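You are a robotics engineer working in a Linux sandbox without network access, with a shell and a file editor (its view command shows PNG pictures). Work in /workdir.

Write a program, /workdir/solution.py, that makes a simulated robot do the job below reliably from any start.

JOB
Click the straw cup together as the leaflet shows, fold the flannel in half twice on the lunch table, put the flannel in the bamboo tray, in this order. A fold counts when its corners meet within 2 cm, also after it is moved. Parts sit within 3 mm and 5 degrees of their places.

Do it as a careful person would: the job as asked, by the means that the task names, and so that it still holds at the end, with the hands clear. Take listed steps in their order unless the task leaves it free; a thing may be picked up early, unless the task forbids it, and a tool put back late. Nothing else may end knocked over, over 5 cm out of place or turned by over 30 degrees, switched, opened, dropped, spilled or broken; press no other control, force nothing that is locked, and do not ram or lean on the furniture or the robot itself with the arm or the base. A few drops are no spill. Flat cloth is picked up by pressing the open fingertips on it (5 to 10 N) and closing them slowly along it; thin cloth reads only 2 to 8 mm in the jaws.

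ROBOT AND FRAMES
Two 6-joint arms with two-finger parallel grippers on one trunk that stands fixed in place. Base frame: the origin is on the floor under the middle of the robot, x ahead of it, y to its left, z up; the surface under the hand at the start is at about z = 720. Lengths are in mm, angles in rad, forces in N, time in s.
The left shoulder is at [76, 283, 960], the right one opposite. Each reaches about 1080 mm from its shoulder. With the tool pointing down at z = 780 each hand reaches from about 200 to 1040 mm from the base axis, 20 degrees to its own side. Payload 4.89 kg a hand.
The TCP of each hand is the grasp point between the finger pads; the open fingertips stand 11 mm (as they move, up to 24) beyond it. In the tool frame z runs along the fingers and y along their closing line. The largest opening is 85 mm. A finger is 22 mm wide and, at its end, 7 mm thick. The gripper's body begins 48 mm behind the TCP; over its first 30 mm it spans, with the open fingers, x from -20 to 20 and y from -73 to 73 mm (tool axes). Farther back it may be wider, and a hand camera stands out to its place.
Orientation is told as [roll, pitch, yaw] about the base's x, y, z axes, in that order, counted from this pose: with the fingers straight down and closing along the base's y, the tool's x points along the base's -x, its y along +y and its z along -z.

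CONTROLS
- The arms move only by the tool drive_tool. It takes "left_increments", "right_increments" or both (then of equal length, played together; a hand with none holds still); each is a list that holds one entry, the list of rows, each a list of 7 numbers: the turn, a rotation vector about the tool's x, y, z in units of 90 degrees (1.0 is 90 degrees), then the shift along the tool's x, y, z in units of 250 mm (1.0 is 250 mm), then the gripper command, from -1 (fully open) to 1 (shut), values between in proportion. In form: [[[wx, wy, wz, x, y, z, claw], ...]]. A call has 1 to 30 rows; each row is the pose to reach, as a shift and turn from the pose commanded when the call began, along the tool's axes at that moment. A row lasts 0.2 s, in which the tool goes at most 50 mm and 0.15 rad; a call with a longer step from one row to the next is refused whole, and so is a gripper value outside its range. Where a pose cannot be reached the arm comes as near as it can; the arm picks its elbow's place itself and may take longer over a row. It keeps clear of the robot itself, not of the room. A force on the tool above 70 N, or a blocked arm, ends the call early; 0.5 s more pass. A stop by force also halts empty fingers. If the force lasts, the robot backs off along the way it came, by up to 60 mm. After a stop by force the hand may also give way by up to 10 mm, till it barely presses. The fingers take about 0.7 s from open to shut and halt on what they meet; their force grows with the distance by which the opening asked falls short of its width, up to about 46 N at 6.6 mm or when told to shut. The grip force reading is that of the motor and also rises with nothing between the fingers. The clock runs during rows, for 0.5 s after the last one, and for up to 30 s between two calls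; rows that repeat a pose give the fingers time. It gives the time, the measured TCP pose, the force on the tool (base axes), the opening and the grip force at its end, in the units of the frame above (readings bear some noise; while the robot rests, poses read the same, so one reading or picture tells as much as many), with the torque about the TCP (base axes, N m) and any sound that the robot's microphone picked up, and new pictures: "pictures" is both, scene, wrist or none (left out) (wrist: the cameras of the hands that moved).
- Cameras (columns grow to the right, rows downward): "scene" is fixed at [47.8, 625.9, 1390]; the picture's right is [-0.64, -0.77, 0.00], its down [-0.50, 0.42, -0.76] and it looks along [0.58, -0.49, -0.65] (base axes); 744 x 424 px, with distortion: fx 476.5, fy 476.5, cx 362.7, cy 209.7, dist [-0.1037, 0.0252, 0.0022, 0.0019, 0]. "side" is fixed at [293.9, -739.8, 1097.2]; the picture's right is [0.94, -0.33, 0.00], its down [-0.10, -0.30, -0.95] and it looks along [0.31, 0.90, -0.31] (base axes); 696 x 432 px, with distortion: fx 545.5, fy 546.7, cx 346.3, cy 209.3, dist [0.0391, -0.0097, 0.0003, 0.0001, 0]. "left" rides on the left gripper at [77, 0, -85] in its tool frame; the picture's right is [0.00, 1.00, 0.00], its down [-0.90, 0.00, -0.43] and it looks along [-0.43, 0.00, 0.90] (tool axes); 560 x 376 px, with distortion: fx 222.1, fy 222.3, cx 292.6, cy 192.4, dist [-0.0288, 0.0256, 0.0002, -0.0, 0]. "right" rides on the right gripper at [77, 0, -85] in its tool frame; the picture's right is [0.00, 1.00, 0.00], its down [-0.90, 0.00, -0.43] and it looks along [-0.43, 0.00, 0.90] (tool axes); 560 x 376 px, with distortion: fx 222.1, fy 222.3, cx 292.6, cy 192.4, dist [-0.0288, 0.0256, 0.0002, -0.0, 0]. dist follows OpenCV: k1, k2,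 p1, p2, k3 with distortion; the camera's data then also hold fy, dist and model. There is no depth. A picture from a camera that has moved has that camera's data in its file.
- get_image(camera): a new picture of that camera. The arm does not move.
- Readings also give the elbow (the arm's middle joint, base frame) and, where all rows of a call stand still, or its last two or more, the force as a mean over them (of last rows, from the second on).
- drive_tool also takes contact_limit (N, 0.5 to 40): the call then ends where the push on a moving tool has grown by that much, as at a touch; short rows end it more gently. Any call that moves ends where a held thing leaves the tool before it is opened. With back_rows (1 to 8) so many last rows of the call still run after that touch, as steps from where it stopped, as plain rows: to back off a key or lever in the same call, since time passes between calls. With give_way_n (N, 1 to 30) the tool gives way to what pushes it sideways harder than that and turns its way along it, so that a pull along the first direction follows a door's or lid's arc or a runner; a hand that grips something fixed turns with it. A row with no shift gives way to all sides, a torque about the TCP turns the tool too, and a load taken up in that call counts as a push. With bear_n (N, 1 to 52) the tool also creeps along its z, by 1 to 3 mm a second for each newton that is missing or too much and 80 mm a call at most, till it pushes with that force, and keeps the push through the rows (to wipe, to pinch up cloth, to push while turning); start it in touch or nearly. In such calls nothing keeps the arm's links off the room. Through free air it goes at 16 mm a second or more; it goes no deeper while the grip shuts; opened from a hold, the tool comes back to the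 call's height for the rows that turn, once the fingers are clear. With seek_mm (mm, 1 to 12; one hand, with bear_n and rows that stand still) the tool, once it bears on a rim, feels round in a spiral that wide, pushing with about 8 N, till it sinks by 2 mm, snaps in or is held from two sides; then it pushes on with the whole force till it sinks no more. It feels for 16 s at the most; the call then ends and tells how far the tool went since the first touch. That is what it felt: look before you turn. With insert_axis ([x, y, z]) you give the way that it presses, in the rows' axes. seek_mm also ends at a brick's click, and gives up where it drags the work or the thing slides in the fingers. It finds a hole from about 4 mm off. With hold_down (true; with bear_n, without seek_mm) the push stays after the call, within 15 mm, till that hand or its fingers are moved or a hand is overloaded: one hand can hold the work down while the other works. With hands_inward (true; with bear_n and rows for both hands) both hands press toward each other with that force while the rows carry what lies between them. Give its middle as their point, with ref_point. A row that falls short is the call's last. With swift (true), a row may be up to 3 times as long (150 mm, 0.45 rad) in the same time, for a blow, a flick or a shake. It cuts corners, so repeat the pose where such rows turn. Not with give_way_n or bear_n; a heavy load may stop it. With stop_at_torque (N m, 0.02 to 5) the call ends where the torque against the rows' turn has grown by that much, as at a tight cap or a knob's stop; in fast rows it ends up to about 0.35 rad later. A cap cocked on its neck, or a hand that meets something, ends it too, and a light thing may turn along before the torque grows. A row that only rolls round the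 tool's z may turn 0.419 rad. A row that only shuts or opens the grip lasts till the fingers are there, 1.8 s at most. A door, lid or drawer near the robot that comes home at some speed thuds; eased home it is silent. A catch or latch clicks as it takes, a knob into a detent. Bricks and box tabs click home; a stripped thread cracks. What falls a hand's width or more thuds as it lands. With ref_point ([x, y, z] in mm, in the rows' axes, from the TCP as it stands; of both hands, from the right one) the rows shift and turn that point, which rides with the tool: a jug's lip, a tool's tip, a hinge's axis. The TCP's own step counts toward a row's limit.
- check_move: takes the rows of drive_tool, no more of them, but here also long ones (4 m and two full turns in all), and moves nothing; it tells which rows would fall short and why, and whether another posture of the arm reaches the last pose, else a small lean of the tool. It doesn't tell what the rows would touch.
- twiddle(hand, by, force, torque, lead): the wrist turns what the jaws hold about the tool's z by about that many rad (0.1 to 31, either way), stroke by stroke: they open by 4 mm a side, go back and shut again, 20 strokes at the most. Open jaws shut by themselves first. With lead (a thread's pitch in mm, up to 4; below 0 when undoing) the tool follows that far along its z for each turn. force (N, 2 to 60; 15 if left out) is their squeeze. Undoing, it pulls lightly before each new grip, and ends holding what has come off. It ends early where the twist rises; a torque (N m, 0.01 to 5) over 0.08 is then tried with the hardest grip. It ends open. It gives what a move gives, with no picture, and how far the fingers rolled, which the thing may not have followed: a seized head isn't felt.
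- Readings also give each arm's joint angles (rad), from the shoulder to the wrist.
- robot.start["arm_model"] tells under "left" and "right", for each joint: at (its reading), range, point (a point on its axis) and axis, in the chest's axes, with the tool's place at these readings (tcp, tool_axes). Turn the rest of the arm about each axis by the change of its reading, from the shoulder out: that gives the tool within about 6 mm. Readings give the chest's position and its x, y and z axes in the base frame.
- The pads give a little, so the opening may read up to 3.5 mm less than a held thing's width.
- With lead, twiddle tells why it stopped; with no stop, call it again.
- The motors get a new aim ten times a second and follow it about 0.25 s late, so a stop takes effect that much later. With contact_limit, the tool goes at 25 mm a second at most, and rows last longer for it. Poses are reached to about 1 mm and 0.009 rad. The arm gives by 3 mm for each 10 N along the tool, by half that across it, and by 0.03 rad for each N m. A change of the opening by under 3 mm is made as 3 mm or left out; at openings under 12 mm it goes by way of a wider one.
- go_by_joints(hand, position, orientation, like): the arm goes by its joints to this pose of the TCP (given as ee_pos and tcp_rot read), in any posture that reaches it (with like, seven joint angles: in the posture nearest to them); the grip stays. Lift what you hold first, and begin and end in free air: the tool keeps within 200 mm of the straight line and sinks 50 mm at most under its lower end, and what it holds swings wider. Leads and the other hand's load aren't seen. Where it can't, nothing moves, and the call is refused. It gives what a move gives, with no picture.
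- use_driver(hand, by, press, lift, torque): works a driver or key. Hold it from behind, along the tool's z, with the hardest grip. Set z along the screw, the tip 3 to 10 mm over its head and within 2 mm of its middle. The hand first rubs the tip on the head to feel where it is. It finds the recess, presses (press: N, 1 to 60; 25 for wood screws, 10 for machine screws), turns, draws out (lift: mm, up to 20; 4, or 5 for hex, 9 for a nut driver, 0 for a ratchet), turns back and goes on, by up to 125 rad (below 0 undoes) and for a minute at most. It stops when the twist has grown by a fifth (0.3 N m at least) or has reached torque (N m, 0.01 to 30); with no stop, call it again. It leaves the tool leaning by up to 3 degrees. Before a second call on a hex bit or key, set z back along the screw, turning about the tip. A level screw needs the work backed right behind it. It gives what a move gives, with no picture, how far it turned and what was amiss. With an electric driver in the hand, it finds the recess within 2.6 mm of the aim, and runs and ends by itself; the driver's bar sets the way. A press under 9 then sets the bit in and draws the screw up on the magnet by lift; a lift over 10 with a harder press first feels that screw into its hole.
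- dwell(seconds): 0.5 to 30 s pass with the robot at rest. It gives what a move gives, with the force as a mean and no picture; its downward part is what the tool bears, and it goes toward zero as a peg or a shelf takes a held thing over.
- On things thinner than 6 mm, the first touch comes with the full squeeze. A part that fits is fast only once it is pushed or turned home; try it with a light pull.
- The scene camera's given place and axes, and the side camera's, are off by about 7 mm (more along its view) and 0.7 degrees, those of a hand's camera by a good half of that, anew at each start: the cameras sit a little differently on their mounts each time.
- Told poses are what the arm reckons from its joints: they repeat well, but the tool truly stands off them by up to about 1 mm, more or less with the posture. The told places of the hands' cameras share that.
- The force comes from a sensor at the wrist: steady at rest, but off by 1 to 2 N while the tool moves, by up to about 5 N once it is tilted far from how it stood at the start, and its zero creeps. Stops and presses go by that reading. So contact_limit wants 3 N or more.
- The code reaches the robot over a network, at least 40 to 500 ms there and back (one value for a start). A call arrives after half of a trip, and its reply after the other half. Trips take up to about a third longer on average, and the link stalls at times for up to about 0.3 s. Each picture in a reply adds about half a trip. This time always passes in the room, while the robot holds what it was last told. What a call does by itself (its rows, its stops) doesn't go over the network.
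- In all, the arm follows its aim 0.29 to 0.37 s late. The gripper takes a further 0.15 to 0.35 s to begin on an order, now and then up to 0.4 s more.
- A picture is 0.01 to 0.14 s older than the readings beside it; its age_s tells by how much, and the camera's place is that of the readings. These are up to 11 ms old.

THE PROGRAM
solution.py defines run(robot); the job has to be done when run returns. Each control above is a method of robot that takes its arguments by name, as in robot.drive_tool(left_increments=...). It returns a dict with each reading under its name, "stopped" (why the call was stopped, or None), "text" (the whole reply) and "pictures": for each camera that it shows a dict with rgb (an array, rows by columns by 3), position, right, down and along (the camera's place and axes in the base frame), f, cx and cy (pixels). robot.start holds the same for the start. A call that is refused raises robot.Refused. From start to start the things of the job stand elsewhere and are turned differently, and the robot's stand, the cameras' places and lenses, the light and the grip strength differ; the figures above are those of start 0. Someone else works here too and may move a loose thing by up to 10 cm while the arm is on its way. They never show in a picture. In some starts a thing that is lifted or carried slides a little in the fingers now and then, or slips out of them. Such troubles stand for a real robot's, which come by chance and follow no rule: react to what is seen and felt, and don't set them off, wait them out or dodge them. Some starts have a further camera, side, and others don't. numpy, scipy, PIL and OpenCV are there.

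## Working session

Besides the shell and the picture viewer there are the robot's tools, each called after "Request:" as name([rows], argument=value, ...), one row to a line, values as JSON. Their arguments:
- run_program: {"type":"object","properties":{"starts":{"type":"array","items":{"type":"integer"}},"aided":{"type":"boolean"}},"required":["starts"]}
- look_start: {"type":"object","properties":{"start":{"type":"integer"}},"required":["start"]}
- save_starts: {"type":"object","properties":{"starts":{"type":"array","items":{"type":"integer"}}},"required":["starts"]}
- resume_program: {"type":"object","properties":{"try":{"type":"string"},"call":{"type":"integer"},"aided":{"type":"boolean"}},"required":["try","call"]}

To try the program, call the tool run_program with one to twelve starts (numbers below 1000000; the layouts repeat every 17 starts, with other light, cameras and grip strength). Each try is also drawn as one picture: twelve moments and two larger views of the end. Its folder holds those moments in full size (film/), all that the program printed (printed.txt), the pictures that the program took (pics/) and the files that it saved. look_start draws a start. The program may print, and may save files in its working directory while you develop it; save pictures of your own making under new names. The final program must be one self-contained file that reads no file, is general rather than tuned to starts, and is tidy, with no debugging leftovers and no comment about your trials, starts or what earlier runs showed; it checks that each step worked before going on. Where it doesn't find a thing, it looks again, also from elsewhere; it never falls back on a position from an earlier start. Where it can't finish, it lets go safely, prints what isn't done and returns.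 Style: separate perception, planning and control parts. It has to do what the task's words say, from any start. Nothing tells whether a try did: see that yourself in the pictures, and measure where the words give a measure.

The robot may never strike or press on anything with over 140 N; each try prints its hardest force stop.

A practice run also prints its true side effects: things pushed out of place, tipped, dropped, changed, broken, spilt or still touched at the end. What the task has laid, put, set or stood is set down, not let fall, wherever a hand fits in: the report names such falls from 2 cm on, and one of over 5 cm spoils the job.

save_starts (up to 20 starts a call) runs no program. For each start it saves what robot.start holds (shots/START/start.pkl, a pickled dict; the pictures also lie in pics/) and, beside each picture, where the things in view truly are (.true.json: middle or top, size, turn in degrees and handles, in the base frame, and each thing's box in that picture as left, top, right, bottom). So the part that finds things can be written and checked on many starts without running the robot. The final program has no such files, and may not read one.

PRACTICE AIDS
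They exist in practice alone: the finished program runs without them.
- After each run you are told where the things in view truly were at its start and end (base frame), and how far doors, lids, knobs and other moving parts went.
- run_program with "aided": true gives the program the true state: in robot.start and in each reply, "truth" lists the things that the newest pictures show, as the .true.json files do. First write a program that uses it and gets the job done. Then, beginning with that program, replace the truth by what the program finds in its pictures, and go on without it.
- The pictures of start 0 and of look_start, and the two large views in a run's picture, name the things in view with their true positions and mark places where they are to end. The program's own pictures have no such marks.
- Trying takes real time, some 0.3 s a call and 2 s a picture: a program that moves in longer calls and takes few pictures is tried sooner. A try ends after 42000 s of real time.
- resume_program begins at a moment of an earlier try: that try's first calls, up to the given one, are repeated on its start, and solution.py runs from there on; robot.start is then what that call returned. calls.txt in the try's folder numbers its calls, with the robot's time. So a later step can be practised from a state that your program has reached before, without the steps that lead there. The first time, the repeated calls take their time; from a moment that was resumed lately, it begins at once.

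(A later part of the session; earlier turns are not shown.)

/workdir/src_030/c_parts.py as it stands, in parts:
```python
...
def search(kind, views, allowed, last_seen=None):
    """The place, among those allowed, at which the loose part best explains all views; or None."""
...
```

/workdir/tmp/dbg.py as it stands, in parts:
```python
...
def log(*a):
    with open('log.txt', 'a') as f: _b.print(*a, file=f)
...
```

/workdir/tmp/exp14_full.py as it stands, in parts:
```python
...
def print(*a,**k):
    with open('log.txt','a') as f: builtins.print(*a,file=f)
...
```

```bash
cd /workdir; cat src/d_table.py; cat src/g_control.py
```

```text
# ---------------------------------------------------------------------------
# Perception: table, board, tray and flannel
# ---------------------------------------------------------------------------

Rectangle = namedtuple('Rectangle', 'centre heading corners')
Tip = namedtuple('Tip', 'place inward fault')


def seen_from_above(view, image, centre, size, step, angle=0):
    """The image laid out on the level of centre (rows along angle), where it is valid, and the places."""
    rows, columns = (np.arange(-s / 2, s / 2 + step / 2, step) for s in size)
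    places = centre + rows[:, None, None] * towards(angle) + columns[None, :, None] * towards(angle + 90)
    pixels = view.project(places).astype(np.float32)
    laid_out = cv2.remap(image.astype(np.float32), pixels, None, cv2.INTER_LINEAR)
    valid = cv2.remap(view.clear.astype(np.float32), pixels, None, cv2.INTER_LINEAR) > .99
    return laid_out, valid, places


def find_table_edge(view):
    """x of the table's near edge, where the dark floor meets the light top; or None."""
    light, valid, places = seen_from_above(view, view.value, at((400, view.eye[1]), 0), (500, 700), 1)
    rows = np.flatnonzero(valid.mean(1) > .5)
    if len(rows) < 120:
        return None
    profile = np.array([np.percentile(light[r][valid[r]], 65) for r in rows])
    rise = np.convolve(profile, np.r_[np.ones(50), np.full(6, 9), np.full(6, -9), -np.ones(50)] / 104, 'valid')
    return float(places[rows[np.argmax(rise) + 56], 0, 0]) if rise.max() > .15 else None


def find_rectangle(views, sides, near, spread):
    """The rectangle with these sides whose edges show best within spread of a place; or None."""
    step, best, best_score = 2.5, None, .42
    half = np.round(np.array(sides) / 2 / step).astype(int)
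    size = [2 * spread + 1.2 * max(sides)] * 2
    for angle in np.arange(0, 90 if sides[0] == sides[1] else 180, 2.5):
        strength, seen = np.zeros(2, object), 0
        for view in views:
            tone, valid, places = seen_from_above(view, np.log(view.rgb.mean(2) + .05), near, size, step, angle)
            valid = cv2.erode(valid.astype(np.float32), np.ones((5, 5)))
            slopes = [np.abs(cv2.Sobel(tone, cv2.CV_32F, k, 1 - k)) / 8 for k in (0, 1)]
            for k in (0, 1):
                strength[k] = strength[k] + np.clip((slopes[k] - slopes[1 - k]) / .05, 0, 1) * valid
            seen = seen + valid
        scores = []
        for k in (0, 1):
            box = (int(1.7 * half[1 - k]) | 1, 3)[::1 - 2 * k]
            line = cv2.blur(strength[k], box) / np.maximum(cv2.blur(seen, box), .35)
            scores += [np.roll(line, s * half[k], k) for s in (1, -1)]
        score = np.sqrt(np.clip(scores, 0, 1)).mean(0) ** 2 * (np.linalg.norm(places - near, axis=-1) < spread)
        if score.max() > best_score:
            centre = places.reshape(-1, 3)[np.argmax(score)]
            corners = [centre + a * sides[0] / 2 * towards(angle) + b * sides[1] / 2 * towards(angle + 90)
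                       for a, b in ((1, 1), (-1, 1), (-1, -1), (1, -1))]
            best, best_score = Rectangle(centre, float(angle), np.array(corners)), score.max()
    return best


class Patch:
    """The flannel's outline as seen from above."""

    def __init__(self, border, whole):
        self.border, self.whole = border, whole
        flat = border[:, :2].astype(np.float32)
        moments = cv2.moments(flat)
        self.area = moments['m00']
        self.centre = np.array([moments['m10'] / self.area, moments['m01'] / self.area, 0])
        _, self.extents, angle = cv2.minAreaRect(flat)
        self.heading = wrap(angle, 90)

    def corners(self):
        """Near left, near right, far right and far left corner, from lines through its four sides."""
        tips = [self.border[np.argmax(self.border @ towards(self.heading + a))] for a in (135, -135, -45, 45)]
        lines = []
        for a, b in zip(tips, np.roll(tips, -1, 0)):
            length, way = distance(a, b), unit(b - a)
            along, off = (self.border - a) @ way, (self.border - a) @ np.cross(Z, way)
            on_side = (along > .08 * length) & (along < .92 * length) & (np.abs(off) < 35)
            if on_side.sum() < 10:
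                return np.array(tips)
            dx, dy, x, y = cv2.fitLine(self.border[on_side, :2].astype(np.float32), cv2.DIST_L1, 0, .01, .01).ravel()
            lines.append((dy, -dx, dx * y - dy * x))
        crossings = np.cross(np.roll(lines, 1, 0), lines)
        return crossings / (crossings[:, 2:] + 1e-12) * [1, 1, 0]

    def sides(self):
        """Lengths of the near, right, far and left side."""
        corners = self.corners()
        return np.linalg.norm(np.roll(corners, -1, 0) - corners, axis=1)

    def raggedness(self):
        """How far the outline strays from its four straight sides."""
        corners = self.corners()
        polygon = corners[:, :2].astype(np.float32)
        strays = [abs(cv2.pointPolygonTest(polygon, (float(x), float(y)), True)) for x, y, _ in self.border[::4]]
        return max(max(strays), max(np.linalg.norm(self.border - c, axis=1).min() for c in corners))

    def is_neat(self, folds):
        """Tells whether it is the outline of the whole cloth, folded in half so many times."""
        share, sides = self.area / CLOTH_SIDE ** 2, self.sides()
        if folds == 0:
            return share > .92 and np.abs(sides - CLOTH_SIDE).max() < 25 and self.raggedness() < 22
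        if folds == 1:
            return share < .6 and np.abs(sides - CLOTH_SIDE * np.array([1, .48, 1, .48])).max() < 36
        return .2 < share < .34 and max(self.extents) < .66 * CLOTH_SIDE

    def tips(self, arm_length=40):
        """Pointed places of the outline; a true corner has little fault: straight arms, nearly square."""
        count = len(self.border)
        k = int(arm_length * count / np.linalg.norm(np.diff(self.border, axis=0), axis=1).sum())
        before, after = (unit(np.roll(self.border, shift, 0) - self.border) for shift in (k, -k))
        inward = unit(before + after)
        opening = np.degrees(np.arccos((before * after).sum(1).clip(-1, 1)))
        polygon, found = self.border[:, :2].astype(np.float32), []
        for i in np.argsort(opening)[:(opening < 135).sum()]:
            probe = self.border[i] + 8 * inward[i]
            if (cv2.pointPolygonTest(polygon, (float(probe[0]), float(probe[1])), False) > 0
                    and all(distance(self.border[i], t.place) > 45 for t in found)):
                bend = sum(np.std((self.border[(i + sign * np.arange(k)) % count] - self.border[i])
                                  @ np.cross(Z, way[i])) for sign, way in ((-1, before), (1, after)))
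                found.append(Tip(self.border[i], inward[i], 8 * bend + max(0, abs(opening[i] - 82) - 15)))
        return found

    def hem_length(self, a, b):
        """The shorter way round the outline's hull between two places."""
        hull = cv2.convexHull(self.border[:, :2].astype(np.float32))[:, 0]
        walked = np.r_[0, np.cumsum(np.linalg.norm(np.roll(hull, -1, 0) - hull, axis=1))]
        start, end = (walked[np.argmin(np.linalg.norm(hull - p[:2], axis=1))] for p in (a, b))
        return abs(wrap(end - start, walked[-1]))

    def corner_pairs(self, side):
        """Pairs of tips, those first that may be the two ends of one hem and lie toward a side."""
        def doubt(pair):
            surplus = self.hem_length(pair[0].place, pair[1].place) - CLOTH_SIDE
            return max(2 * surplus, -.25 * surplus) + sum(t.fault - .1 * t.place @ side for t in pair)

        return sorted((pair for pair in combinations(self.tips(), 2)
                       if distance(pair[0].place, pair[1].place) > 90), key=doubt)


def find_flannel(view, table_edge, level=3.0):
    """The largest patch in the flannel's colour on the table; or None."""
    smooth = cv2.GaussianBlur(view.rgb, (0, 0), .7)
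    yellow = (1 - smooth[..., 2] / np.maximum(smooth[..., 1], .02)) * ((view.hue > 15) & (view.hue < 68))
    laid_out, valid, places = seen_from_above(view, yellow * (view.value > .25),
                                              at((table_edge + 225, view.eye[1]), level), (490, 1100), 1)
    core = cv2.erode(((laid_out > .44) & valid).astype(np.uint8), np.ones((15, 15))) > 0
    if core.sum() < 2500:
        return None
    threshold = (np.median(laid_out[core]) + np.median(laid_out[valid & (laid_out < .4) & (laid_out > .05)])) / 2
    mask = cv2.morphologyEx(((laid_out > threshold) & valid).astype(np.uint8), cv2.MORPH_OPEN,
                            cv2.getStructuringElement(cv2.MORPH_ELLIPSE, (7, 7)))
    borders = cv2.findContours(mask, cv2.RETR_EXTERNAL, cv2.CHAIN_APPROX_NONE)[0]
    columns, rows = max(borders, key=cv2.contourArea)[:, 0].T
    at_limit = cv2.erode(valid.astype(np.uint8), np.ones((7, 7)))[rows, columns] == 0
    return Patch(places[rows, columns] * [1, 1, 0], whole=at_limit.sum() < 10)


# ---------------------------------------------------------------------------
# Control
# ---------------------------------------------------------------------------

class Arm:
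    """One arm: its readings, the pose last commanded, and its simple moves."""

    def __init__(self, rig, side):
        self.rig, self.side, self.camera = rig, side, Camera()
        self.base = at(rig.robot.start['arm_model'][side]['point'][0], 0)
        self.aim = Way(self.tcp, self.tool_axes, WIDE_OPEN)

    def reading(self, name):
        return np.array(self.rig.readings[f'{self.side}_{name}'], float)

    @property
    def tcp(self):
        return self.reading('ee_pos') - self.rig.table_height * Z

    @property
    def tool_axes(self):
        return Rotation.from_euler('xyz', self.reading('tcp_rot')).as_matrix() @ pointing_down(0)

    @property
    def gap(self):
        return float(self.reading('finger_gap'))

    @property
    def force(self):
        return self.reading('contact_force')

    @property
    def laden(self):
        return self.gap > 1.5 and self.reading('grip_force') > 4

    @property
    def yaw(self):
        return attitude(self.aim.axes, heading(self.aim.place - self.base))[1]

    def take_pose_as_aim(self):
        self.aim = Way(self.tcp, self.tool_axes, self.aim.opening)

    def row(self, way):
        turning = Rotation.from_matrix(self.aim.axes.T @ way.axes).as_rotvec() / (np.pi / 2)
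        shift = (way.place - self.aim.place) @ self.aim.axes / 250
        return [float(v) for v in (*turning, *shift, np.clip(1 - 2 * way.opening / WIDE_OPEN, -1, 1))]

    def between(self, start, end, count):
        """Poses from one to another, turning the way that the wrist's last joint allows."""
        (lean, yaw), (last_lean, last_yaw) = (attitude(w.axes, heading(w.place - self.base)) for w in (start, end))
        return [Way(start.place + t * (end.place - start.place),
                    Rotation.from_rotvec(lean + t * (last_lean - lean)).as_matrix()
                    @ pointing_down(yaw + t * (last_yaw - yaw)), end.opening)
                for t in np.arange(1, count + 1) / count]

    def rows_needed(self, start, end, step):
        axes = [start.axes] + [way.axes for way in self.between(start, end, 6)]
        turning = 6 * max(Rotation.from_matrix(a.T @ b).magnitude() for a, b in zip(axes, axes[1:]))
        return max(1, int(np.ceil(max(np.linalg.norm(end.place - start.place) / step, turning / .135))))

    def can_reach(self, *ways):
        rows, start = [], self.aim
        for way in ways:
            way = way._replace(opening=self.aim.opening)
            rows += [self.row(w) for w in self.between(start, way, 4)]
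            start = way
        return 'short' not in self.rig.robot.check_move(**{f'{self.side}_increments': [rows]})['text']

    def go(self, *ways, **options):
        return self.rig.drive({self: ways}, **options)

    def look(self, *ways, **options):
        """Move, come to rest and take a picture."""
        self.go(*(ways or [Way()]), hold=2, pictures='wrist', **options)
        return View(self.rig.pictures[self.side], self.camera, self.rig.table_height,
                    self.tcp, self.tool_axes, self.gap)

    def risen(self, level):
        return within_reach(self.aim._replace(place=at(self.aim.place, max(level, self.aim.place[2]))), self.base)

    def over_to(self, way, level=TRAVEL_LEVEL):
        """The ways that rise to a level, cross, and come down to a pose, or as near to it as the arm reaches."""
        level = max(level, min(self.aim.place[2], way.place[2]))
        above = way._replace(place=at(way.place, max(level, way.place[2])))
        return [self.risen(level), within_reach(above, self.base), within_reach(way, self.base)]

    def shift(self, by, **options):
        return self.go(Way(self.aim.place + by), **options)

    def touch(self, place, force, step=4):
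        """Move toward a place; tells whether something was met on the way."""
        return self.go(Way(place), step=step, contact_limit=force)

    def centre(self, point, target):
        """Bring a point of the tool frame exactly above a target."""
        for _ in range(3):
            error = (target - self.tcp - self.tool_axes @ point) * [1, 1, 0]
            if np.linalg.norm(error) < .25:
                break
            self.shift(error, hold=1)

    def press(self, force, resting, until):
        """Push down, by steps, till the force has grown this much or a condition holds; then ease off."""
        start = self.tcp[2]
        for share in (.5, .8, 1, 1, 1):
            missing = share * force - (self.force[2] - resting)
            if until() or start - self.tcp[2] > 9 or (share == 1 and missing < 2):
                break
            self.shift(-GIVE * abs(self.aim.axes[2, 2]).clip(.5) * max(missing, 2) * Z, step=3, hold=1)
        for _ in range(3):
            if self.force[2] - resting > 4:
                self.shift(GIVE * (self.force[2] - resting) * Z)

    def tap_for_hole(self, rim):
        """Set a long part down at ever more places around, where dragging its tip would only swing it.

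        rim is the hand's level when the tip meets the rim.
        """
        middle = self.aim.place
        around = [radius * towards(angle) for radius, count in ((1.8, 6), (3.6, 12)) for angle in np.arange(count) * 360 / count]
        for offset in [0 * X] + around:
            self.go(Way(at(self.aim.place, rim + 4)), Way(at(middle + offset, rim + 4)), hold=1)
            if not self.touch(at(middle + offset, rim - 10), 3.5, step=1.5):
                return

    def feel_for_hole(self):
        self.go(Way(), hold=2, bear_n=12, seek_mm=4, insert_axis=[float(v) for v in -Z @ self.aim.axes])
        self.shift(Z * GIVE * max(self.force[2], 0))
        self.take_pose_as_aim()

    def let_go(self):
        """Set down whatever the fingers hold, open them and rise."""
        if self.aim.opening == WIDE_OPEN and self.tcp[2] > TRAVEL_LEVEL:
            return
        self.take_pose_as_aim()
        if self.laden:
            self.go(Way(at(self.aim.place, 28)), step=4, contact_limit=5, lenient=True)
        self.go(Way(opening=min(self.gap + 24, WIDE_OPEN)), hold=2, lenient=True)
        self.go(self.risen(TRAVEL_LEVEL), step=25, lenient=True)


class Rig:
    """The robot: plays ways as rows, for one arm or both together."""

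    def __init__(self, robot):
        self.robot, self.readings, self.pictures = robot, robot.start, {}
        self.table_height, self.clicks = TABLE_HEIGHT, 0
        self.left, self.right = Arm(self, 'left'), Arm(self, 'right')

    def set_table_level(self, z):
        self.table_height += z
        for arm in (self.left, self.right):
            arm.aim = arm.aim._replace(place=arm.aim.place - z * Z)

    def drive(self, paths, step=45, hold=0, pictures=None, lenient=False, **options):
        """Tells whether the move was stopped; a stop that the options do not ask for is a Trouble."""
        poses = {arm: [arm.aim] for arm in paths}
        for ways in zip(*paths.values()):
            ends = {arm: Way(*(old if new is None else new for old, new in zip(poses[arm][-1], way)))
                    for arm, way in zip(paths, ways)}
            count = max(arm.rows_needed(poses[arm][-1], ends[arm], step) for arm in paths)
            for arm in paths:
                poses[arm] += arm.between(poses[arm][-1], ends[arm], count)
        poses = {arm: rows[1:] + rows[-1:] * hold for arm, rows in poses.items()}
        while any(poses.values()):
            count = min(self._rows_for_a_call(arm, rows) for arm, rows in poses.items())
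            wanted = {'pictures': pictures} if pictures and all(len(rows) == count for rows in poses.values()) else {}
            stopped = self._play({arm: rows[:count] for arm, rows in poses.items()}, lenient, **options, **wanted)
            loosened = re.search(r'row (\d+).*left the tool', str(stopped))
            if loosened:        # whether the hold is lost is told by the opening, after the move
                return self.drive({arm: rows[max(int(loosened[1]) - 1, 0):] for arm, rows in poses.items()},
                                  step, 0, pictures, lenient, **options)
            if stopped and not (options or lenient):
                raise Trouble(f'a move was stopped: {stopped}')
            if stopped:
                return True
            poses = {arm: rows[count:] for arm, rows in poses.items()}
        return False

    @staticmethod
    def _rows_for_a_call(arm, rows):
        turned = [Rotation.from_matrix(arm.aim.axes.T @ way.axes).magnitude() for way in rows[:30]]
        return next((i for i, angle in enumerate(turned) if angle > 2.9), len(turned))

    def _play(self, poses, lenient, **options):
        rows = {f'{arm.side}_increments': [[arm.row(way) for way in ways]] for arm, ways in poses.items()}
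        try:
            reply = self.robot.drive_tool(**rows, **options)
        except self.robot.Refused as refusal:
            raise Trouble(f'a move was refused: {refusal}') from refusal
        self.readings, self.pictures = reply, reply.get('pictures', {})
        self.clicks += any(sound in str(reply.get('heard', '')) for sound in ('snap', 'click'))
        for arm, ways in poses.items():
            arm.aim = ways[-1]
        short = [arm for arm in poses if f'{arm.side} hand out of reach' in reply['text']]
        for arm in poses:
            adrift = np.linalg.norm(arm.force) < 2.5 and np.linalg.norm(arm.tcp - arm.aim.place) > 2
            if reply['stopped'] or short or adrift:
                arm.take_pose_as_aim()
        if short and not lenient:
            raise Trouble(f'the {short[0].side} hand does not reach')
        return reply['stopped'] or bool(short)


def persist(rig, step, tries, recover=None):
    """Run a step till it ends without a Trouble; after each one the hands let go, and recover prepares the next try."""
    for attempt in range(tries):
        try:
            if attempt and recover:
                recover()
            return step()
        except Trouble:
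            for arm in (rig.left, rig.right):
                arm.let_go()
            if attempt == tries - 1:
                raise
```

```bash
cd /workdir; python3 tmp/fs2.py 032; python3 tmp/packs.py 032
```

```text
032_start204 0(0,40) 
   spread: (0.38 y217 t55) (0.39 y71 t54) f5/-0 g4.8 f4/-0 g5.6 (0.99 y62 t13 [299,295,295,295]r10) (0.99 y62 t13 [299,295,295,295]r10) 
   fold_o: f4/-0 f5/0 g3.6 g-4,5 s-7,30 t28 [297,147,298,144]r8 
   fold_a: f7/-1 g6.8 MAX 21 [[-2,-7],[-4,-19],[-13,-17]] z[3,9,15,31] t42 [143,157,150,146]r8 
   put_in: f14/-0 g11.6 MAX 21 [[0,-6],[1,-21],[-1,-20]] z[8,15,20,31] t42 [154,149,149,148]r11
032_start205 1(15,55) 
   spread: (0.38 y217 t55) (0.42 y60 t51) f5/-0 g3.6 f4/-0 g6.0 (1.0 y54 t10 [292,289,293,299]r10) (1.0 y54 t10 [292,289,293,299]r10) 
   fold_o: f4/-0 f5/-1 g4.8 g2,3 s-4,21 t22 [294,143,294,143]r5 
   fold_a: f7/-0 g7.6 MAX 15 [[3,-3],[3,0],[0,-15]] z[3,8,13,28] t37 [152,145,140,141]r7 
   put_in: f14/-1 g12.4 MAX 24 [[-2,1],[-5,5],[3,-18]] z[8,14,19,29] t41 [144,148,155,162]r13
032_start206 2(-10,30) 
   spread: (0.35 y164 t54) (0.41 y18 t49) f4/-0 g3.6 f4/-0 g4.7 (1.0 y16 t8 [296,297,298,300]r7) (1.0 y16 t8 [296,297,298,300]r7) 
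   fold_o: f5/-0 f4/-1 g3.2 g-7,3 s-9,20 t23 [294,146,301,146]r6 
   fold_a: f7/-0 g6.8 MAX 11 [[-1,-4],[3,-3],[-1,-11]] z[3,9,14,26] t38 [154,150,148,146]r8 
   put_in: f13/-1 g11.9 MAX 17 [[-4,-1],[-1,1],[4,-16]] z[8,14,19,30] t37 [156,151,161,166]r11
032_start207 3(35,55) 
   spread: (0.38 y167 t55) (0.42 y20 t50) f5/-1 g4.8 f4/-1 g7.3 (1.0 y11 t11 [293,296,295,296]r6) (1.0 y11 t11 [293,296,295,296]r6) 
   fold_o: f4/-0 f4/-0 g3.9 g2,5 s-2,28 t33 [301,145,295,145]r6 
   fold_a: f6/-1 g8.1 MAX 9 [[2,-2],[2,-8],[-2,-8]] z[3,9,14,30] t34 [142,160,142,143]r5 
   put_in: f13/-1 g12.0 MAX 6 [[-4,0],[-4,-5],[-3,-4]] z[8,14,19,26] t44 [158,157,155,148]r7
032_start209 5(0,40) 
   spread: (0.36 y213 t55) (0.4 y72 t50) f4/-1 g3.4 f3/-1 g5.3 (1.0 y43 t12 [295,299,299,302]r9) (1.0 y43 t12 [295,299,299,302]r9) 
   fold_o: SLIDE (1.0 y70 t10 [304,292,301,302]r6) f4/-1 f4/-0 g4.2 g-10,7 s0,30 t24 [305,149,302,146]r7 
   fold_a: f6/-1 g7.2 MAX 11 [[-4,3],[-1,-8],[-10,-4]] z[3,15,16,32] t35 [146,155,145,150]r6 
   put_in: f13/-1 g11.8 MAX 17 [[-4,17],[0,4],[1,7]] z[8,14,19,25] t37 [150,154,156,157]r9
032_start210 6(15,55) 
   spread: (0.37 y216 t55) (0.42 y62 t51) f4/-1 g3.6 f4/-1 g5.9 (1.0 y60 t10 [291,295,295,297]r6) (1.0 y60 t10 [291,295,295,297]r6) 
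   fold_o: f4/-0 f4/-1 g4.3 g-1,4 s-3,27 t26 [299,144,294,142]r7 
   fold_a: f7/-1 g7.6 MAX 9 [[1,-2],[3,-5],[-6,-3]] z[3,8,14,32] t36 [139,146,148,141]r5 
   put_in: f13/-1 g11.2 MAX 9 [[-3,0],[-3,4],[2,-3]] z[8,13,19,24] t36 [148,149,156,154]r11
032_start215 11(-10,30) 
   spread: (0.38 y117 t55) (0.39 y-37 t50) f5/1 g3.8 f3/-1 g5.9 (1.0 y-39 t12 [289,293,292,294]r7) (1.0 y-39 t12 [289,293,292,294]r7) 
   fold_o: f4/-0 f5/1 g3.5 g-8,7 s3,29 t24 [298,144,292,142]r8 
   fold_a: f7/-0 g6.6 MAX 12 [[-6,3],[0,3],[-11,-3]] z[3,7,10,34] t41 [149,146,141,140]r5 
   put_in: f14/-1 g13.3 MAX 16 [[-10,10],[-4,11],[2,-1]] z[8,8,13,26] t36 [149,147,154,155]r15
032_start216 12(35,55) 
   spread: (0.37 y268 t55) (0.41 y106 t51) f4/-1 g4.1 f4/-0 g4.1 (1.0 y91 t12 [291,294,295,297]r9) (1.0 y91 t12 [291,294,295,297]r9) 
   fold_o: SLIDE (1.0 y112 t11 [298,288,296,296]r7) f4/-0 f4/-1 g3.6 g-2,0 s-1,26 t27 [300,143,295,144]r8 
   fold_a: f7/-0 g6.5 MAX 22 [[1,3],[-2,16],[-1,-6]] z[3,9,6,27] t57 [163,164,159,102]r10 
   put_in: f18/-1 g12.7 MAX 31 [[-7,7],[-11,24],[-4,-6]] z[8,12,9,31] t51 [171,161,163,121]r12
032_start217 13(0,40) 
   spread: (0.38 y167 t55) (0.41 y10 t51) f4/-0 g3.6 f4/0 g6.1 (1.0 y24 t10 [296,297,299,302]r10) (1.0 y24 t10 [296,297,299,302]r10) 
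   fold_o: f5/1 f5/-0 g3.6 g-2,16 s-1,22 t25 [302,146,301,146]r11 
   fold_a: f8/1 g7.6 MAX 17 [[1,1],[1,13],[-9,-1]] z[3,8,9,31] t41 [162,145,147,141]r8 
   put_in: f14/0 g10.1 MAX 235 [[-51,215],[-46,230],[-31,208]] z[3,8,8,20] t47 [114,199,156,249]r25 !!ome to lie in the tray MAX 235 [[-51,215],[-46,230],[-31,208]] z[3,8,8,20] t47 [112,200,156,249]r25 f19/5 f20/5 f28/13 !! get down to the table MAX 229 [[-51,210],[-46,225],[-31,203]] z[3,8,8,20] t47 [113,204,156,246]r27 !!!! CAP
032_start218 14(15,55) 
   spread: (0.36 y117 t55) (0.38 y-40 t53) f4/-1 g3.6 f4/-1 g5.6 (1.0 y-58 t12 [294,297,298,298]r8) (1.0 y-58 t12 [294,297,298,298]r8) 
   fold_o: SLIDE (1.0 y-39 t10 [299,291,300,297]r8) f4/-1 f4/-1 g2.9 g-3,-5 s1,35 t32 [309,146,295,141]r8 
   fold_a: f7/-1 g6.8 MAX 13 [[-3,2],[-12,-5],[-5,-5]] z[3,8,18,30] t37 [150,147,138,153]r8 
   put_in: f13/-1 g11.6 MAX 12 [[-4,10],[-12,2],[-4,1]] z[8,11,20,27] t39 [147,151,145,158]r9
032_start219 15(-10,30) 
   spread: (0.36 y215 t55) (0.4 y68 t51) f4/-0 g3.9 f3/-1 g5.5 (1.0 y42 t12 [299,299,301,305]r8) (1.0 y42 t12 [299,299,301,305]r8) 
   fold_o: SLIDE (1.0 y61 t12 [306,293,305,305]r8) f4/-1 f5/-0 g2.8 g-9,2 s-5,45 t32 [299,149,307,149]r6 
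   fold_a: f7/-1 g6.9 MAX 45 [[-7,-6],[0,-45],[-4,-17]] z[3,13,14,27] t47 [143,163,152,145]r5 
   put_in: f14/0 g10.8 MAX 46 [[1,2],[10,-43],[10,-9]] z[8,16,18,22] t49 [146,152,144,146]r12
032_start220 16(35,55) 
   spread: (0.38 y117 t55) (0.38 y-23 t57) f4/-0 g3.5 f4/-0 g5.5 (1.0 y-28 t11 [295,302,300,298]r7) (1.0 y-28 t11 [295,302,300,298]r7) 
   fold_o: f5/-0 f5/-0 g2.8 g-2,0 s-3,28 t28 [300,149,304,144]r7 
   fold_a: f7/-0 g7.2 MAX 12 [[0,-4],[-4,3],[-1,-9]] z[3,9,11,32] t37 [159,150,146,151]r14 
   put_in: f14/-1 g12.5 MAX 25 [[-3,-3],[-16,7],[2,-10]] z[8,15,18,29] t38 [147,145,156,153]r15
```

View /workdir/tmp/m.png

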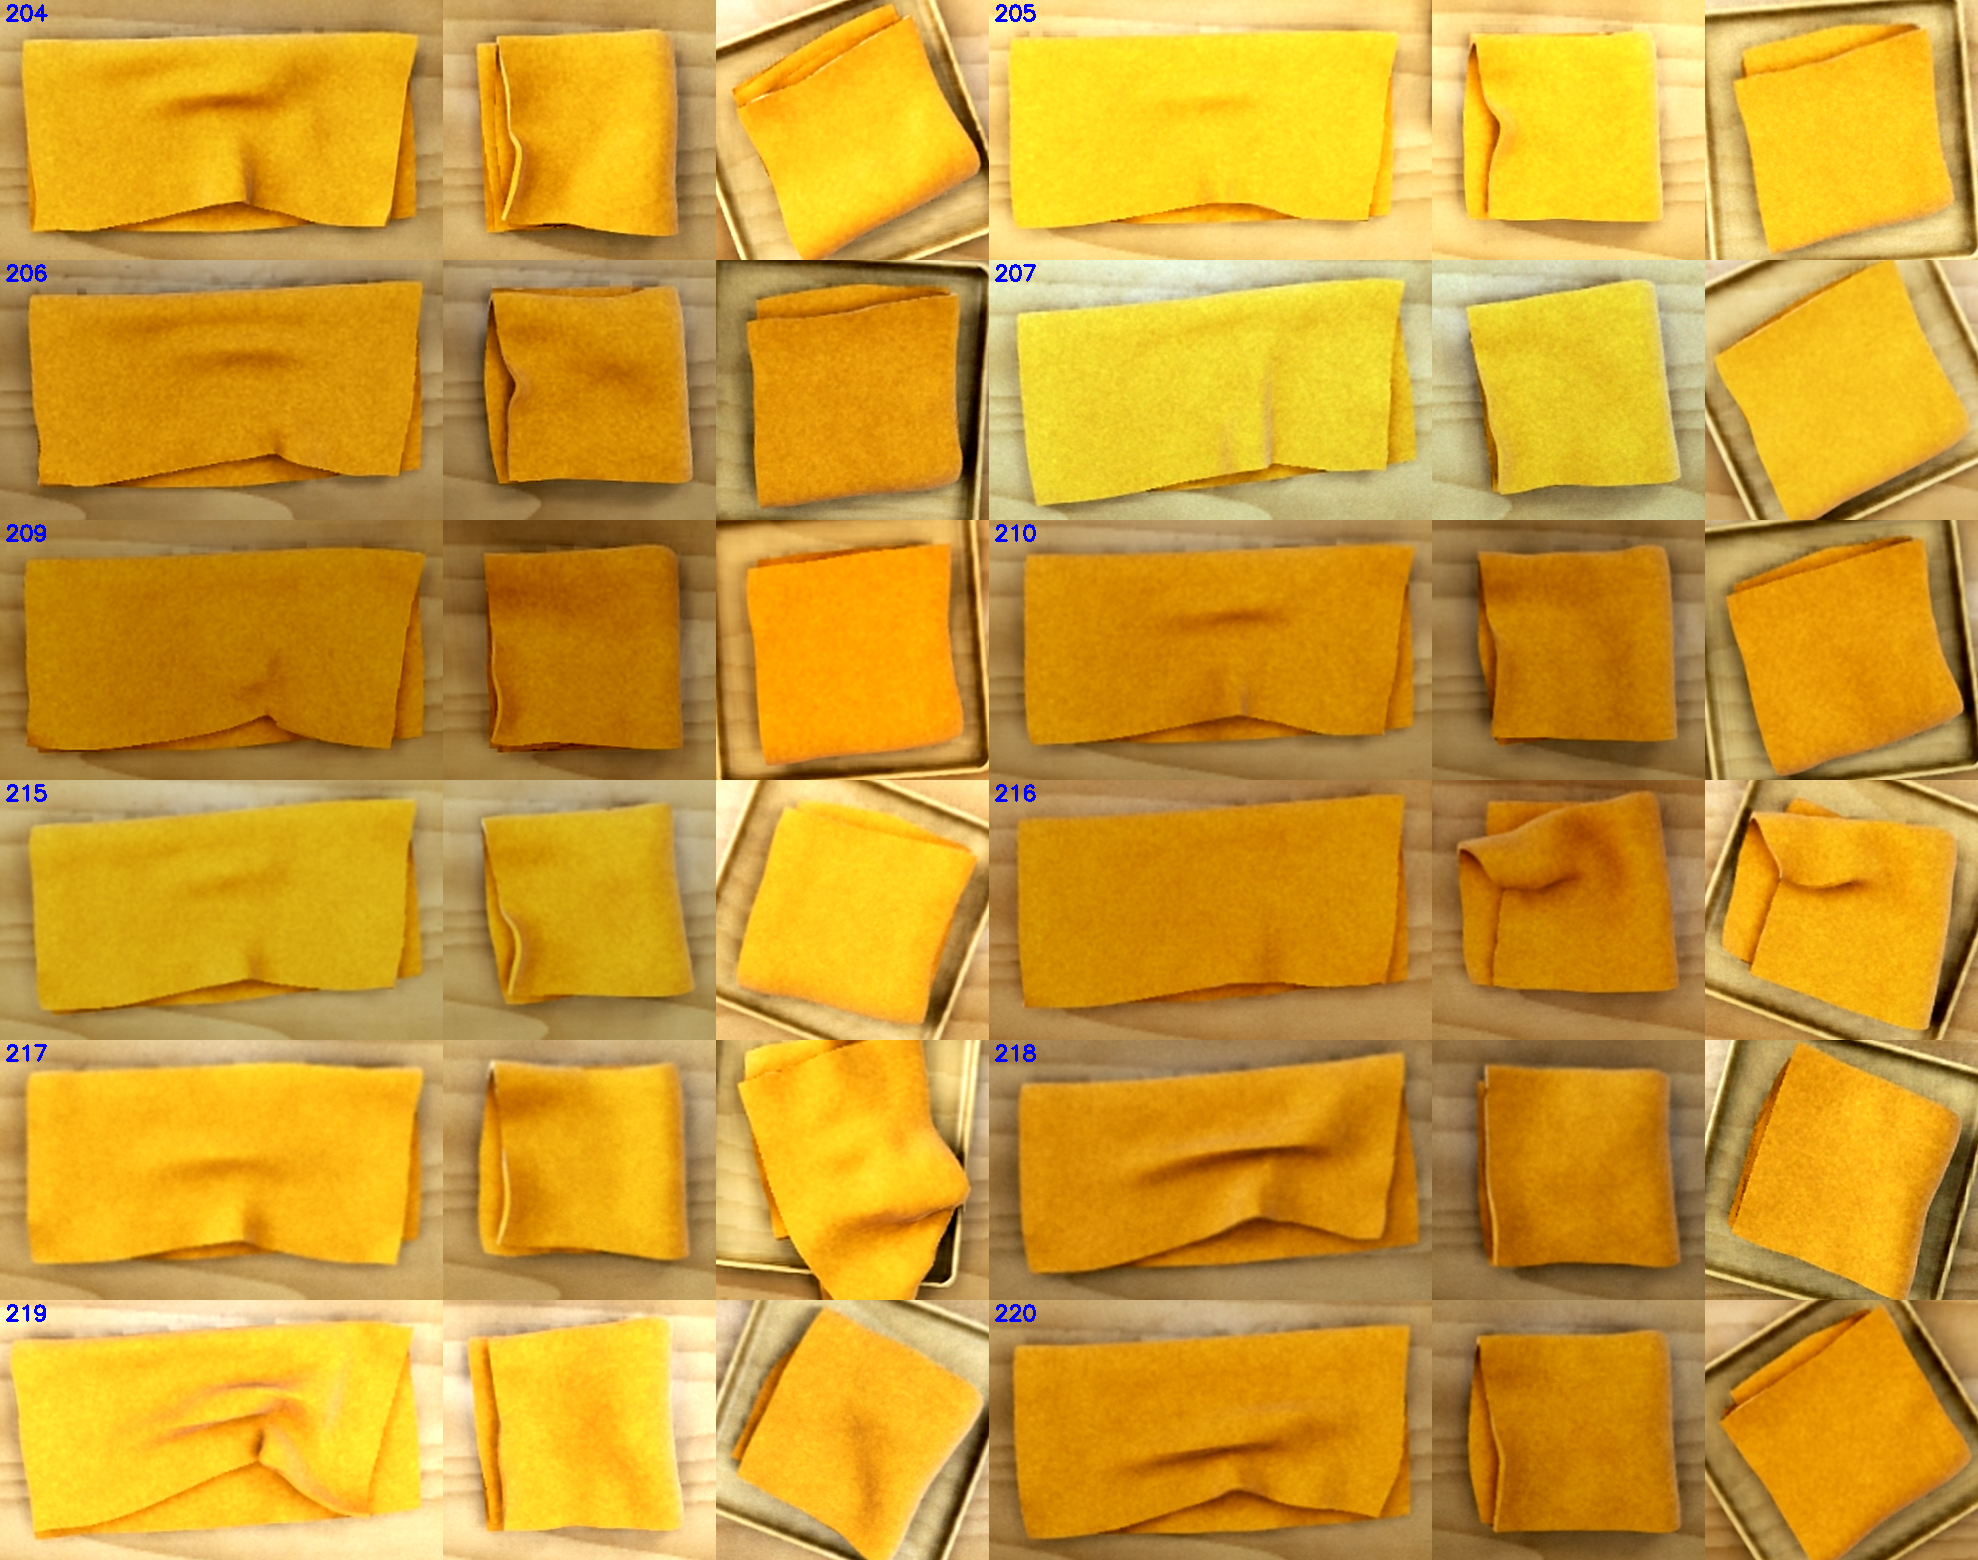

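```bash
cd /workdir; cat > tmp/ce.py <<'E'
import sys,glob,re,numpy as np
for d in sorted(glob.glob(f'/workdir/runs/{sys.argv[1]}_start*')):
    L=open(d+'/log.txt').read().split('\n'); stage=None
    for l in L:
        m=re.match(r'>> (lay_out|fold_once|fold_again|put_in_tray)',l)
        if m: stage=m[1]
        if l.startswith('<< observe'): obs=l
        if l.startswith('   CLOTH seen') and stage=='fold_once' and float(re.search(r'open ([\d.]+)',l)[1])<.8:
            C=np.array(eval(re.search(r'\[\[.*?\]\]',l)[0])); V=np.array(eval(re.search(r'corners (\[\[.*?\]\])',obs)[1]))
            out=[]
            for v in V[:2]:
                i=np.argsort(np.linalg.norm(C[:,:2]-v,axis=1))[:2]; i=i[np.argsort(C[i,2])]
                out.append((v-C[i[0],:2]).tolist()); out.append(C[i,2].tolist())
            print(d[-3:],out,'hem x',V[1,0]-float(re.search(r'EDGE ([\d.]+)',' '.join(L))[1]) if 'EDGE' in ' '.join(L) else '')
E
python3 tmp/ce.py 032; python3 tmp/ce.py 031; grep -n "fold_again" -A40 runs/032_start204/log.txt | head -70
```

```text
204 [[1.0, -3.0], [3.0, 15.0], [-7.0, -3.0], [4.0, 22.0]] hem x 
205 [[-5.0, -1.0], [3.0, 13.0], [-2.0, -1.0], [4.0, 17.0]] hem x 
206 [[-2.0, 1.0], [3.0, 23.0], [-1.0, 1.0], [4.0, 14.0]] hem x 
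207 [[-3.0, 3.0], [3.0, 9.0], [-2.0, 0.0], [4.0, 16.0]] hem x 90.0
209 [[-1.0, 9.0], [3.0, 24.0], [-5.0, -1.0], [4.0, 18.0]] hem x 
210 [[-3.0, 3.0], [3.0, 13.0], [-5.0, 1.0], [4.0, 18.0]] hem x 
215 [[2.0, 6.0], [3.0, 14.0], [-5.0, 2.0], [4.0, 22.0]] hem x 96.0
216 [[-4.0, 7.0], [3.0, 22.0], [0.0, 1.0], [4.0, 23.0]] hem x 
217 [[-3.0, 9.0], [3.0, 14.0], [-12.0, 1.0], [4.0, 18.0]] hem x 
218 [[-1.0, 11.0], [3.0, 13.0], [-5.0, -1.0], [4.0, 22.0]] hem x 
219 [[-2.0, 0.0], [3.0, 16.0], [-4.0, -6.0], [4.0, 26.0]] hem x 
220 [[-3.0, 7.0], [3.0, 12.0], [-3.0, -1.0], [4.0, 15.0]] hem x 
187 [[4.0, 11.0], [3.0, 3.0], [-15.0, 0.0], [3.0, 26.0]] hem x 
187 [[3.0, 10.0], [3.0, 3.0], [-1.0, 2.0], [3.0, 23.0]] hem x 
188 [[1.0, 1.0], [3.0, 3.0], [0.0, -3.0], [3.0, 3.0]] hem x 
188 [[2.0, 1.0], [3.0, 3.0], [12.0, -8.0], [3.0, 3.0]] hem x 
189 [[1.0, 1.0], [3.0, 27.0], [-2.0, 3.0], [4.0, 18.0]] hem x 98.0
189 [[2.0, 1.0], [3.0, 27.0], [10.0, 2.0], [4.0, 17.0]] hem x 94.0
189 [[1.0, 3.0], [3.0, 27.0], [9.0, 0.0], [4.0, 17.0]] hem x 93.0
190 [[3.0, 5.0], [3.0, 10.0], [-24.0, 5.0], [3.0, 4.0]] hem x 
190 [[5.0, 5.0], [3.0, 10.0], [14.0, -3.0], [3.0, 3.0]] hem x 
190 [[5.0, 7.0], [3.0, 10.0], [8.0, -4.0], [3.0, 3.0]] hem x 
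192 [[-8.0, -3.0], [3.0, 20.0], [-5.0, -5.0], [3.0, 3.0]] hem x 
192 [[-7.0, -3.0], [3.0, 20.0], [6.0, -4.0], [3.0, 3.0]] hem x 
193 [[-1.0, 7.0], [3.0, 3.0], [-21.0, 1.0], [4.0, 15.0]] hem x 
193 [[4.0, 6.0], [3.0, 3.0], [-20.0, 4.0], [4.0, 14.0]] hem x 
194 [[-2.0, 6.0], [3.0, 23.0], [-7.0, -2.0], [4.0, 22.0]] hem x 93.0
194 [[1.0, 5.0], [3.0, 22.0], [5.0, -3.0], [4.0, 22.0]] hem x 94.0
198 [[4.0, -12.0], [3.0, 13.0], [-6.0, 3.0], [4.0, 18.0]] hem x 86.0
198 [[7.0, -13.0], [3.0, 13.0], [4.0, 3.0], [4.0, 20.0]] hem x 87.0
198 [[3.0, -2.0], [3.0, 13.0], [4.0, 1.0], [4.0, 20.0]] hem x 87.0
199 [[-3.0, -2.0], [3.0, 24.0], [-2.0, -2.0], [4.0, 13.0]] hem x 
200 [[0.0, 0.0], [3.0, 12.0], [-6.0, 2.0], [4.0, 18.0]] hem x 
201 [[-15.0, 3.0], [3.0, 8.0], [-2.0, -2.0], [4.0, 15.0]] hem x 
202 [[-4.0, 1.0], [3.0, 13.0], [-5.0, 1.0], [4.0, 13.0]] hem x 
128:>> fold_again
129-   212.7 r n12 [517.0, -380.8, 260.0] > [518.1, -380.4, 260.6] y-0 l0 F[0.0, 0.6, -0.6] g85.2/0.0  
130->> pinch . 11
131-   216.5 l n14 [496.3, -71.5, 55.4] > [496.0, -71.1, 56.0] y1 l0 F[-0.3, -0.5, 0.2] g65.3/0.0  
132->> feel_heights left .
133-   217.9 l n2 [496.3, -71.5, 39.4] > [495.8, -70.6, 40.0] y1 l0 F[-0.2, -0.7, 0.6] g65.3/0.1  
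134-   220.4 l n12 [496.3, -71.5, 4.4] > [496.6, -71.3, 24.2] y1 l0 F[-0.9, 0.2, 2.4] g65.3/0.2 3.5 stopped in row 8 (left hand): the force on the tool changed by as much as w 
135-   221.8 l n2 [496.3, -74.5, 30.5] > [496.4, -74.2, 30.4] y1 l12 F[-0.3, 0.2, -0.4] g65.3/0.0  
136-   223.4 l n12 [496.3, -74.5, -4.5] > [496.2, -74.3, 25.2] y1 l12 F[-0.4, 0.5, 1.7] g64.8/0.1 3.5 stopped in row 4 (left hand): the force on the tool changed by as much as w 
137-<< feel_heights  (6.77, -0.57)
138-   230.5 l n30 [496.0, -52.0, 25.2] > [496.5, -52.7, 27.9] y1 l7 F[0.0, -2.7, 7.3] g19.6/0.7  
139-   235.2 l n13 [495.9, -45.9, 26.1] > [497.0, -46.5, 30.8] y1 l7 F[-0.2, 1.1, 10.1] g8.0/34.7  
140-   236.6 l n2 [495.9, -45.9, 41.1] > [495.4, -45.3, 40.9] y1 l7 F[0.0, 0.1, 0.3] g6.8/30.3  
141-<< pinch  6.77
142-   240.8 l n16 [493.1, 145.4, 49.6] > [492.9, 145.5, 50.0] y1 l12 F[-0.2, -0.5, 1.4] g6.8/29.9  
143-   248.0 l n30 [491.9, 222.2, 128.8] > [491.2, 222.1, 129.5] y1 l12 F[0.1, -0.6, 0.0] g64.4/0.0  
144->> lies_neatly 2
145->> observe right [497.0, 161.2, 0.0] 12 300
146-   250.4 l n7 [547.0, 379.2, 250.0] > [546.4, 378.6, 251.2] y0 l0 F[0.3, -0.8, 0.4] g85.2/0.0  
147-   254.8 r n17 [561.4, 161.2, 205.1] > [559.9, 161.6, 204.4] y0 l8 F[0.5, -0.3, -0.3] g85.2/0.0 wrist  
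148-<< find_flannel . Patch(whole True area 0.258 c [516.0, 130.0] hd 1.3 sides [143.0, 157.0, 150.0, 146.0] rag 8 corners [[444.0, 201.0], [437.0, 58.0], [595.0, 58.0], [590.0, 208.0]])
149-<< observe  Patch(whole True area 0.258 c [516.0, 130.0] hd 1.3 sides [143.0, 157.0, 150.0, 146.0] rag 8 corners [[444.0, 201.0], [437.0, 58.0], [595.0, 58.0], [590.0, 208.0]])
150-   CLOTH seen [[438.0, 203.0, 3.0], [452.0, 187.0, 31.0], [443.0, 184.0, 15.0], [440.0, 196.0, 9.0]] open 0.26 top 42.0 c [514.0, 131.0] max 21
151-<< lies_neatly  True
152->> put_in_tray
153->> carry_to_tray
154->> find_tray
155-   259.1 r n15 [517.0, -380.8, 260.0] > [517.7, -380.7, 261.0] y-0 l0 F[0.3, -0.3, -0.6] g85.2/0.1  
156-   261.6 l n7 [646.4, 409.2, 305.1] > [645.9, 408.4, 306.4] y-0 l8 F[-0.8, 0.0, -0.2] g85.2/0.0 wrist  
157-<< find_rectangle (.) Rect([525.0, 412.5, 18.0] 20.0)
158-<< find_tray  Rect([525.0, 412.5, 18.0] 20.0)
159-   TRUE tray ([519.0, 421.0, 729.0], 20.0)
160->> pinch .
161-   265.4 l n11 [468.5, 174.3, 54.0] > [467.9, 174.5, 54.9] y46 l6 F[0.1, -0.2, 0.2] g85.2/0.0  
162->> feel_heights left .
163-   266.9 l n2 [468.5, 174.3, 38.0] > [468.0, 174.7, 38.5] y46 l6 F[-0.1, -0.3, 0.2] g85.2/0.1  
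164-   269.6 l n12 [468.5, 174.3, 3.0] > [467.9, 174.6, 19.6] y46 l6 F[-0.2, 0.1, 2.7] g85.2/0.7 3.5 stopped in row 9 (left hand): the force on the tool changed by as much as w 
165-   270.9 l n2 [468.2, 174.6, 25.8] > [467.9, 173.6, 26.0] y46 l16 F[0.3, 0.4, 0.8] g85.2/1.2  
166-   272.3 l n12 [468.2, 174.6, -9.2] > [468.4, 174.1, 24.2] y46 l16 F[0.1, -0.3, 0.0] g85.2/0.2 3.5 stopped in row 3 (left hand): the force on the tool changed by as much as w 
167-<< feel_heights  (13.55, -0.08)
168-   279.4 l n30 [481.1, 162.2, 25.5] > [481.1, 162.8, 28.4] y46 l16 F[-1.4, 1.6, 6.5] g39.3/1.5  
```

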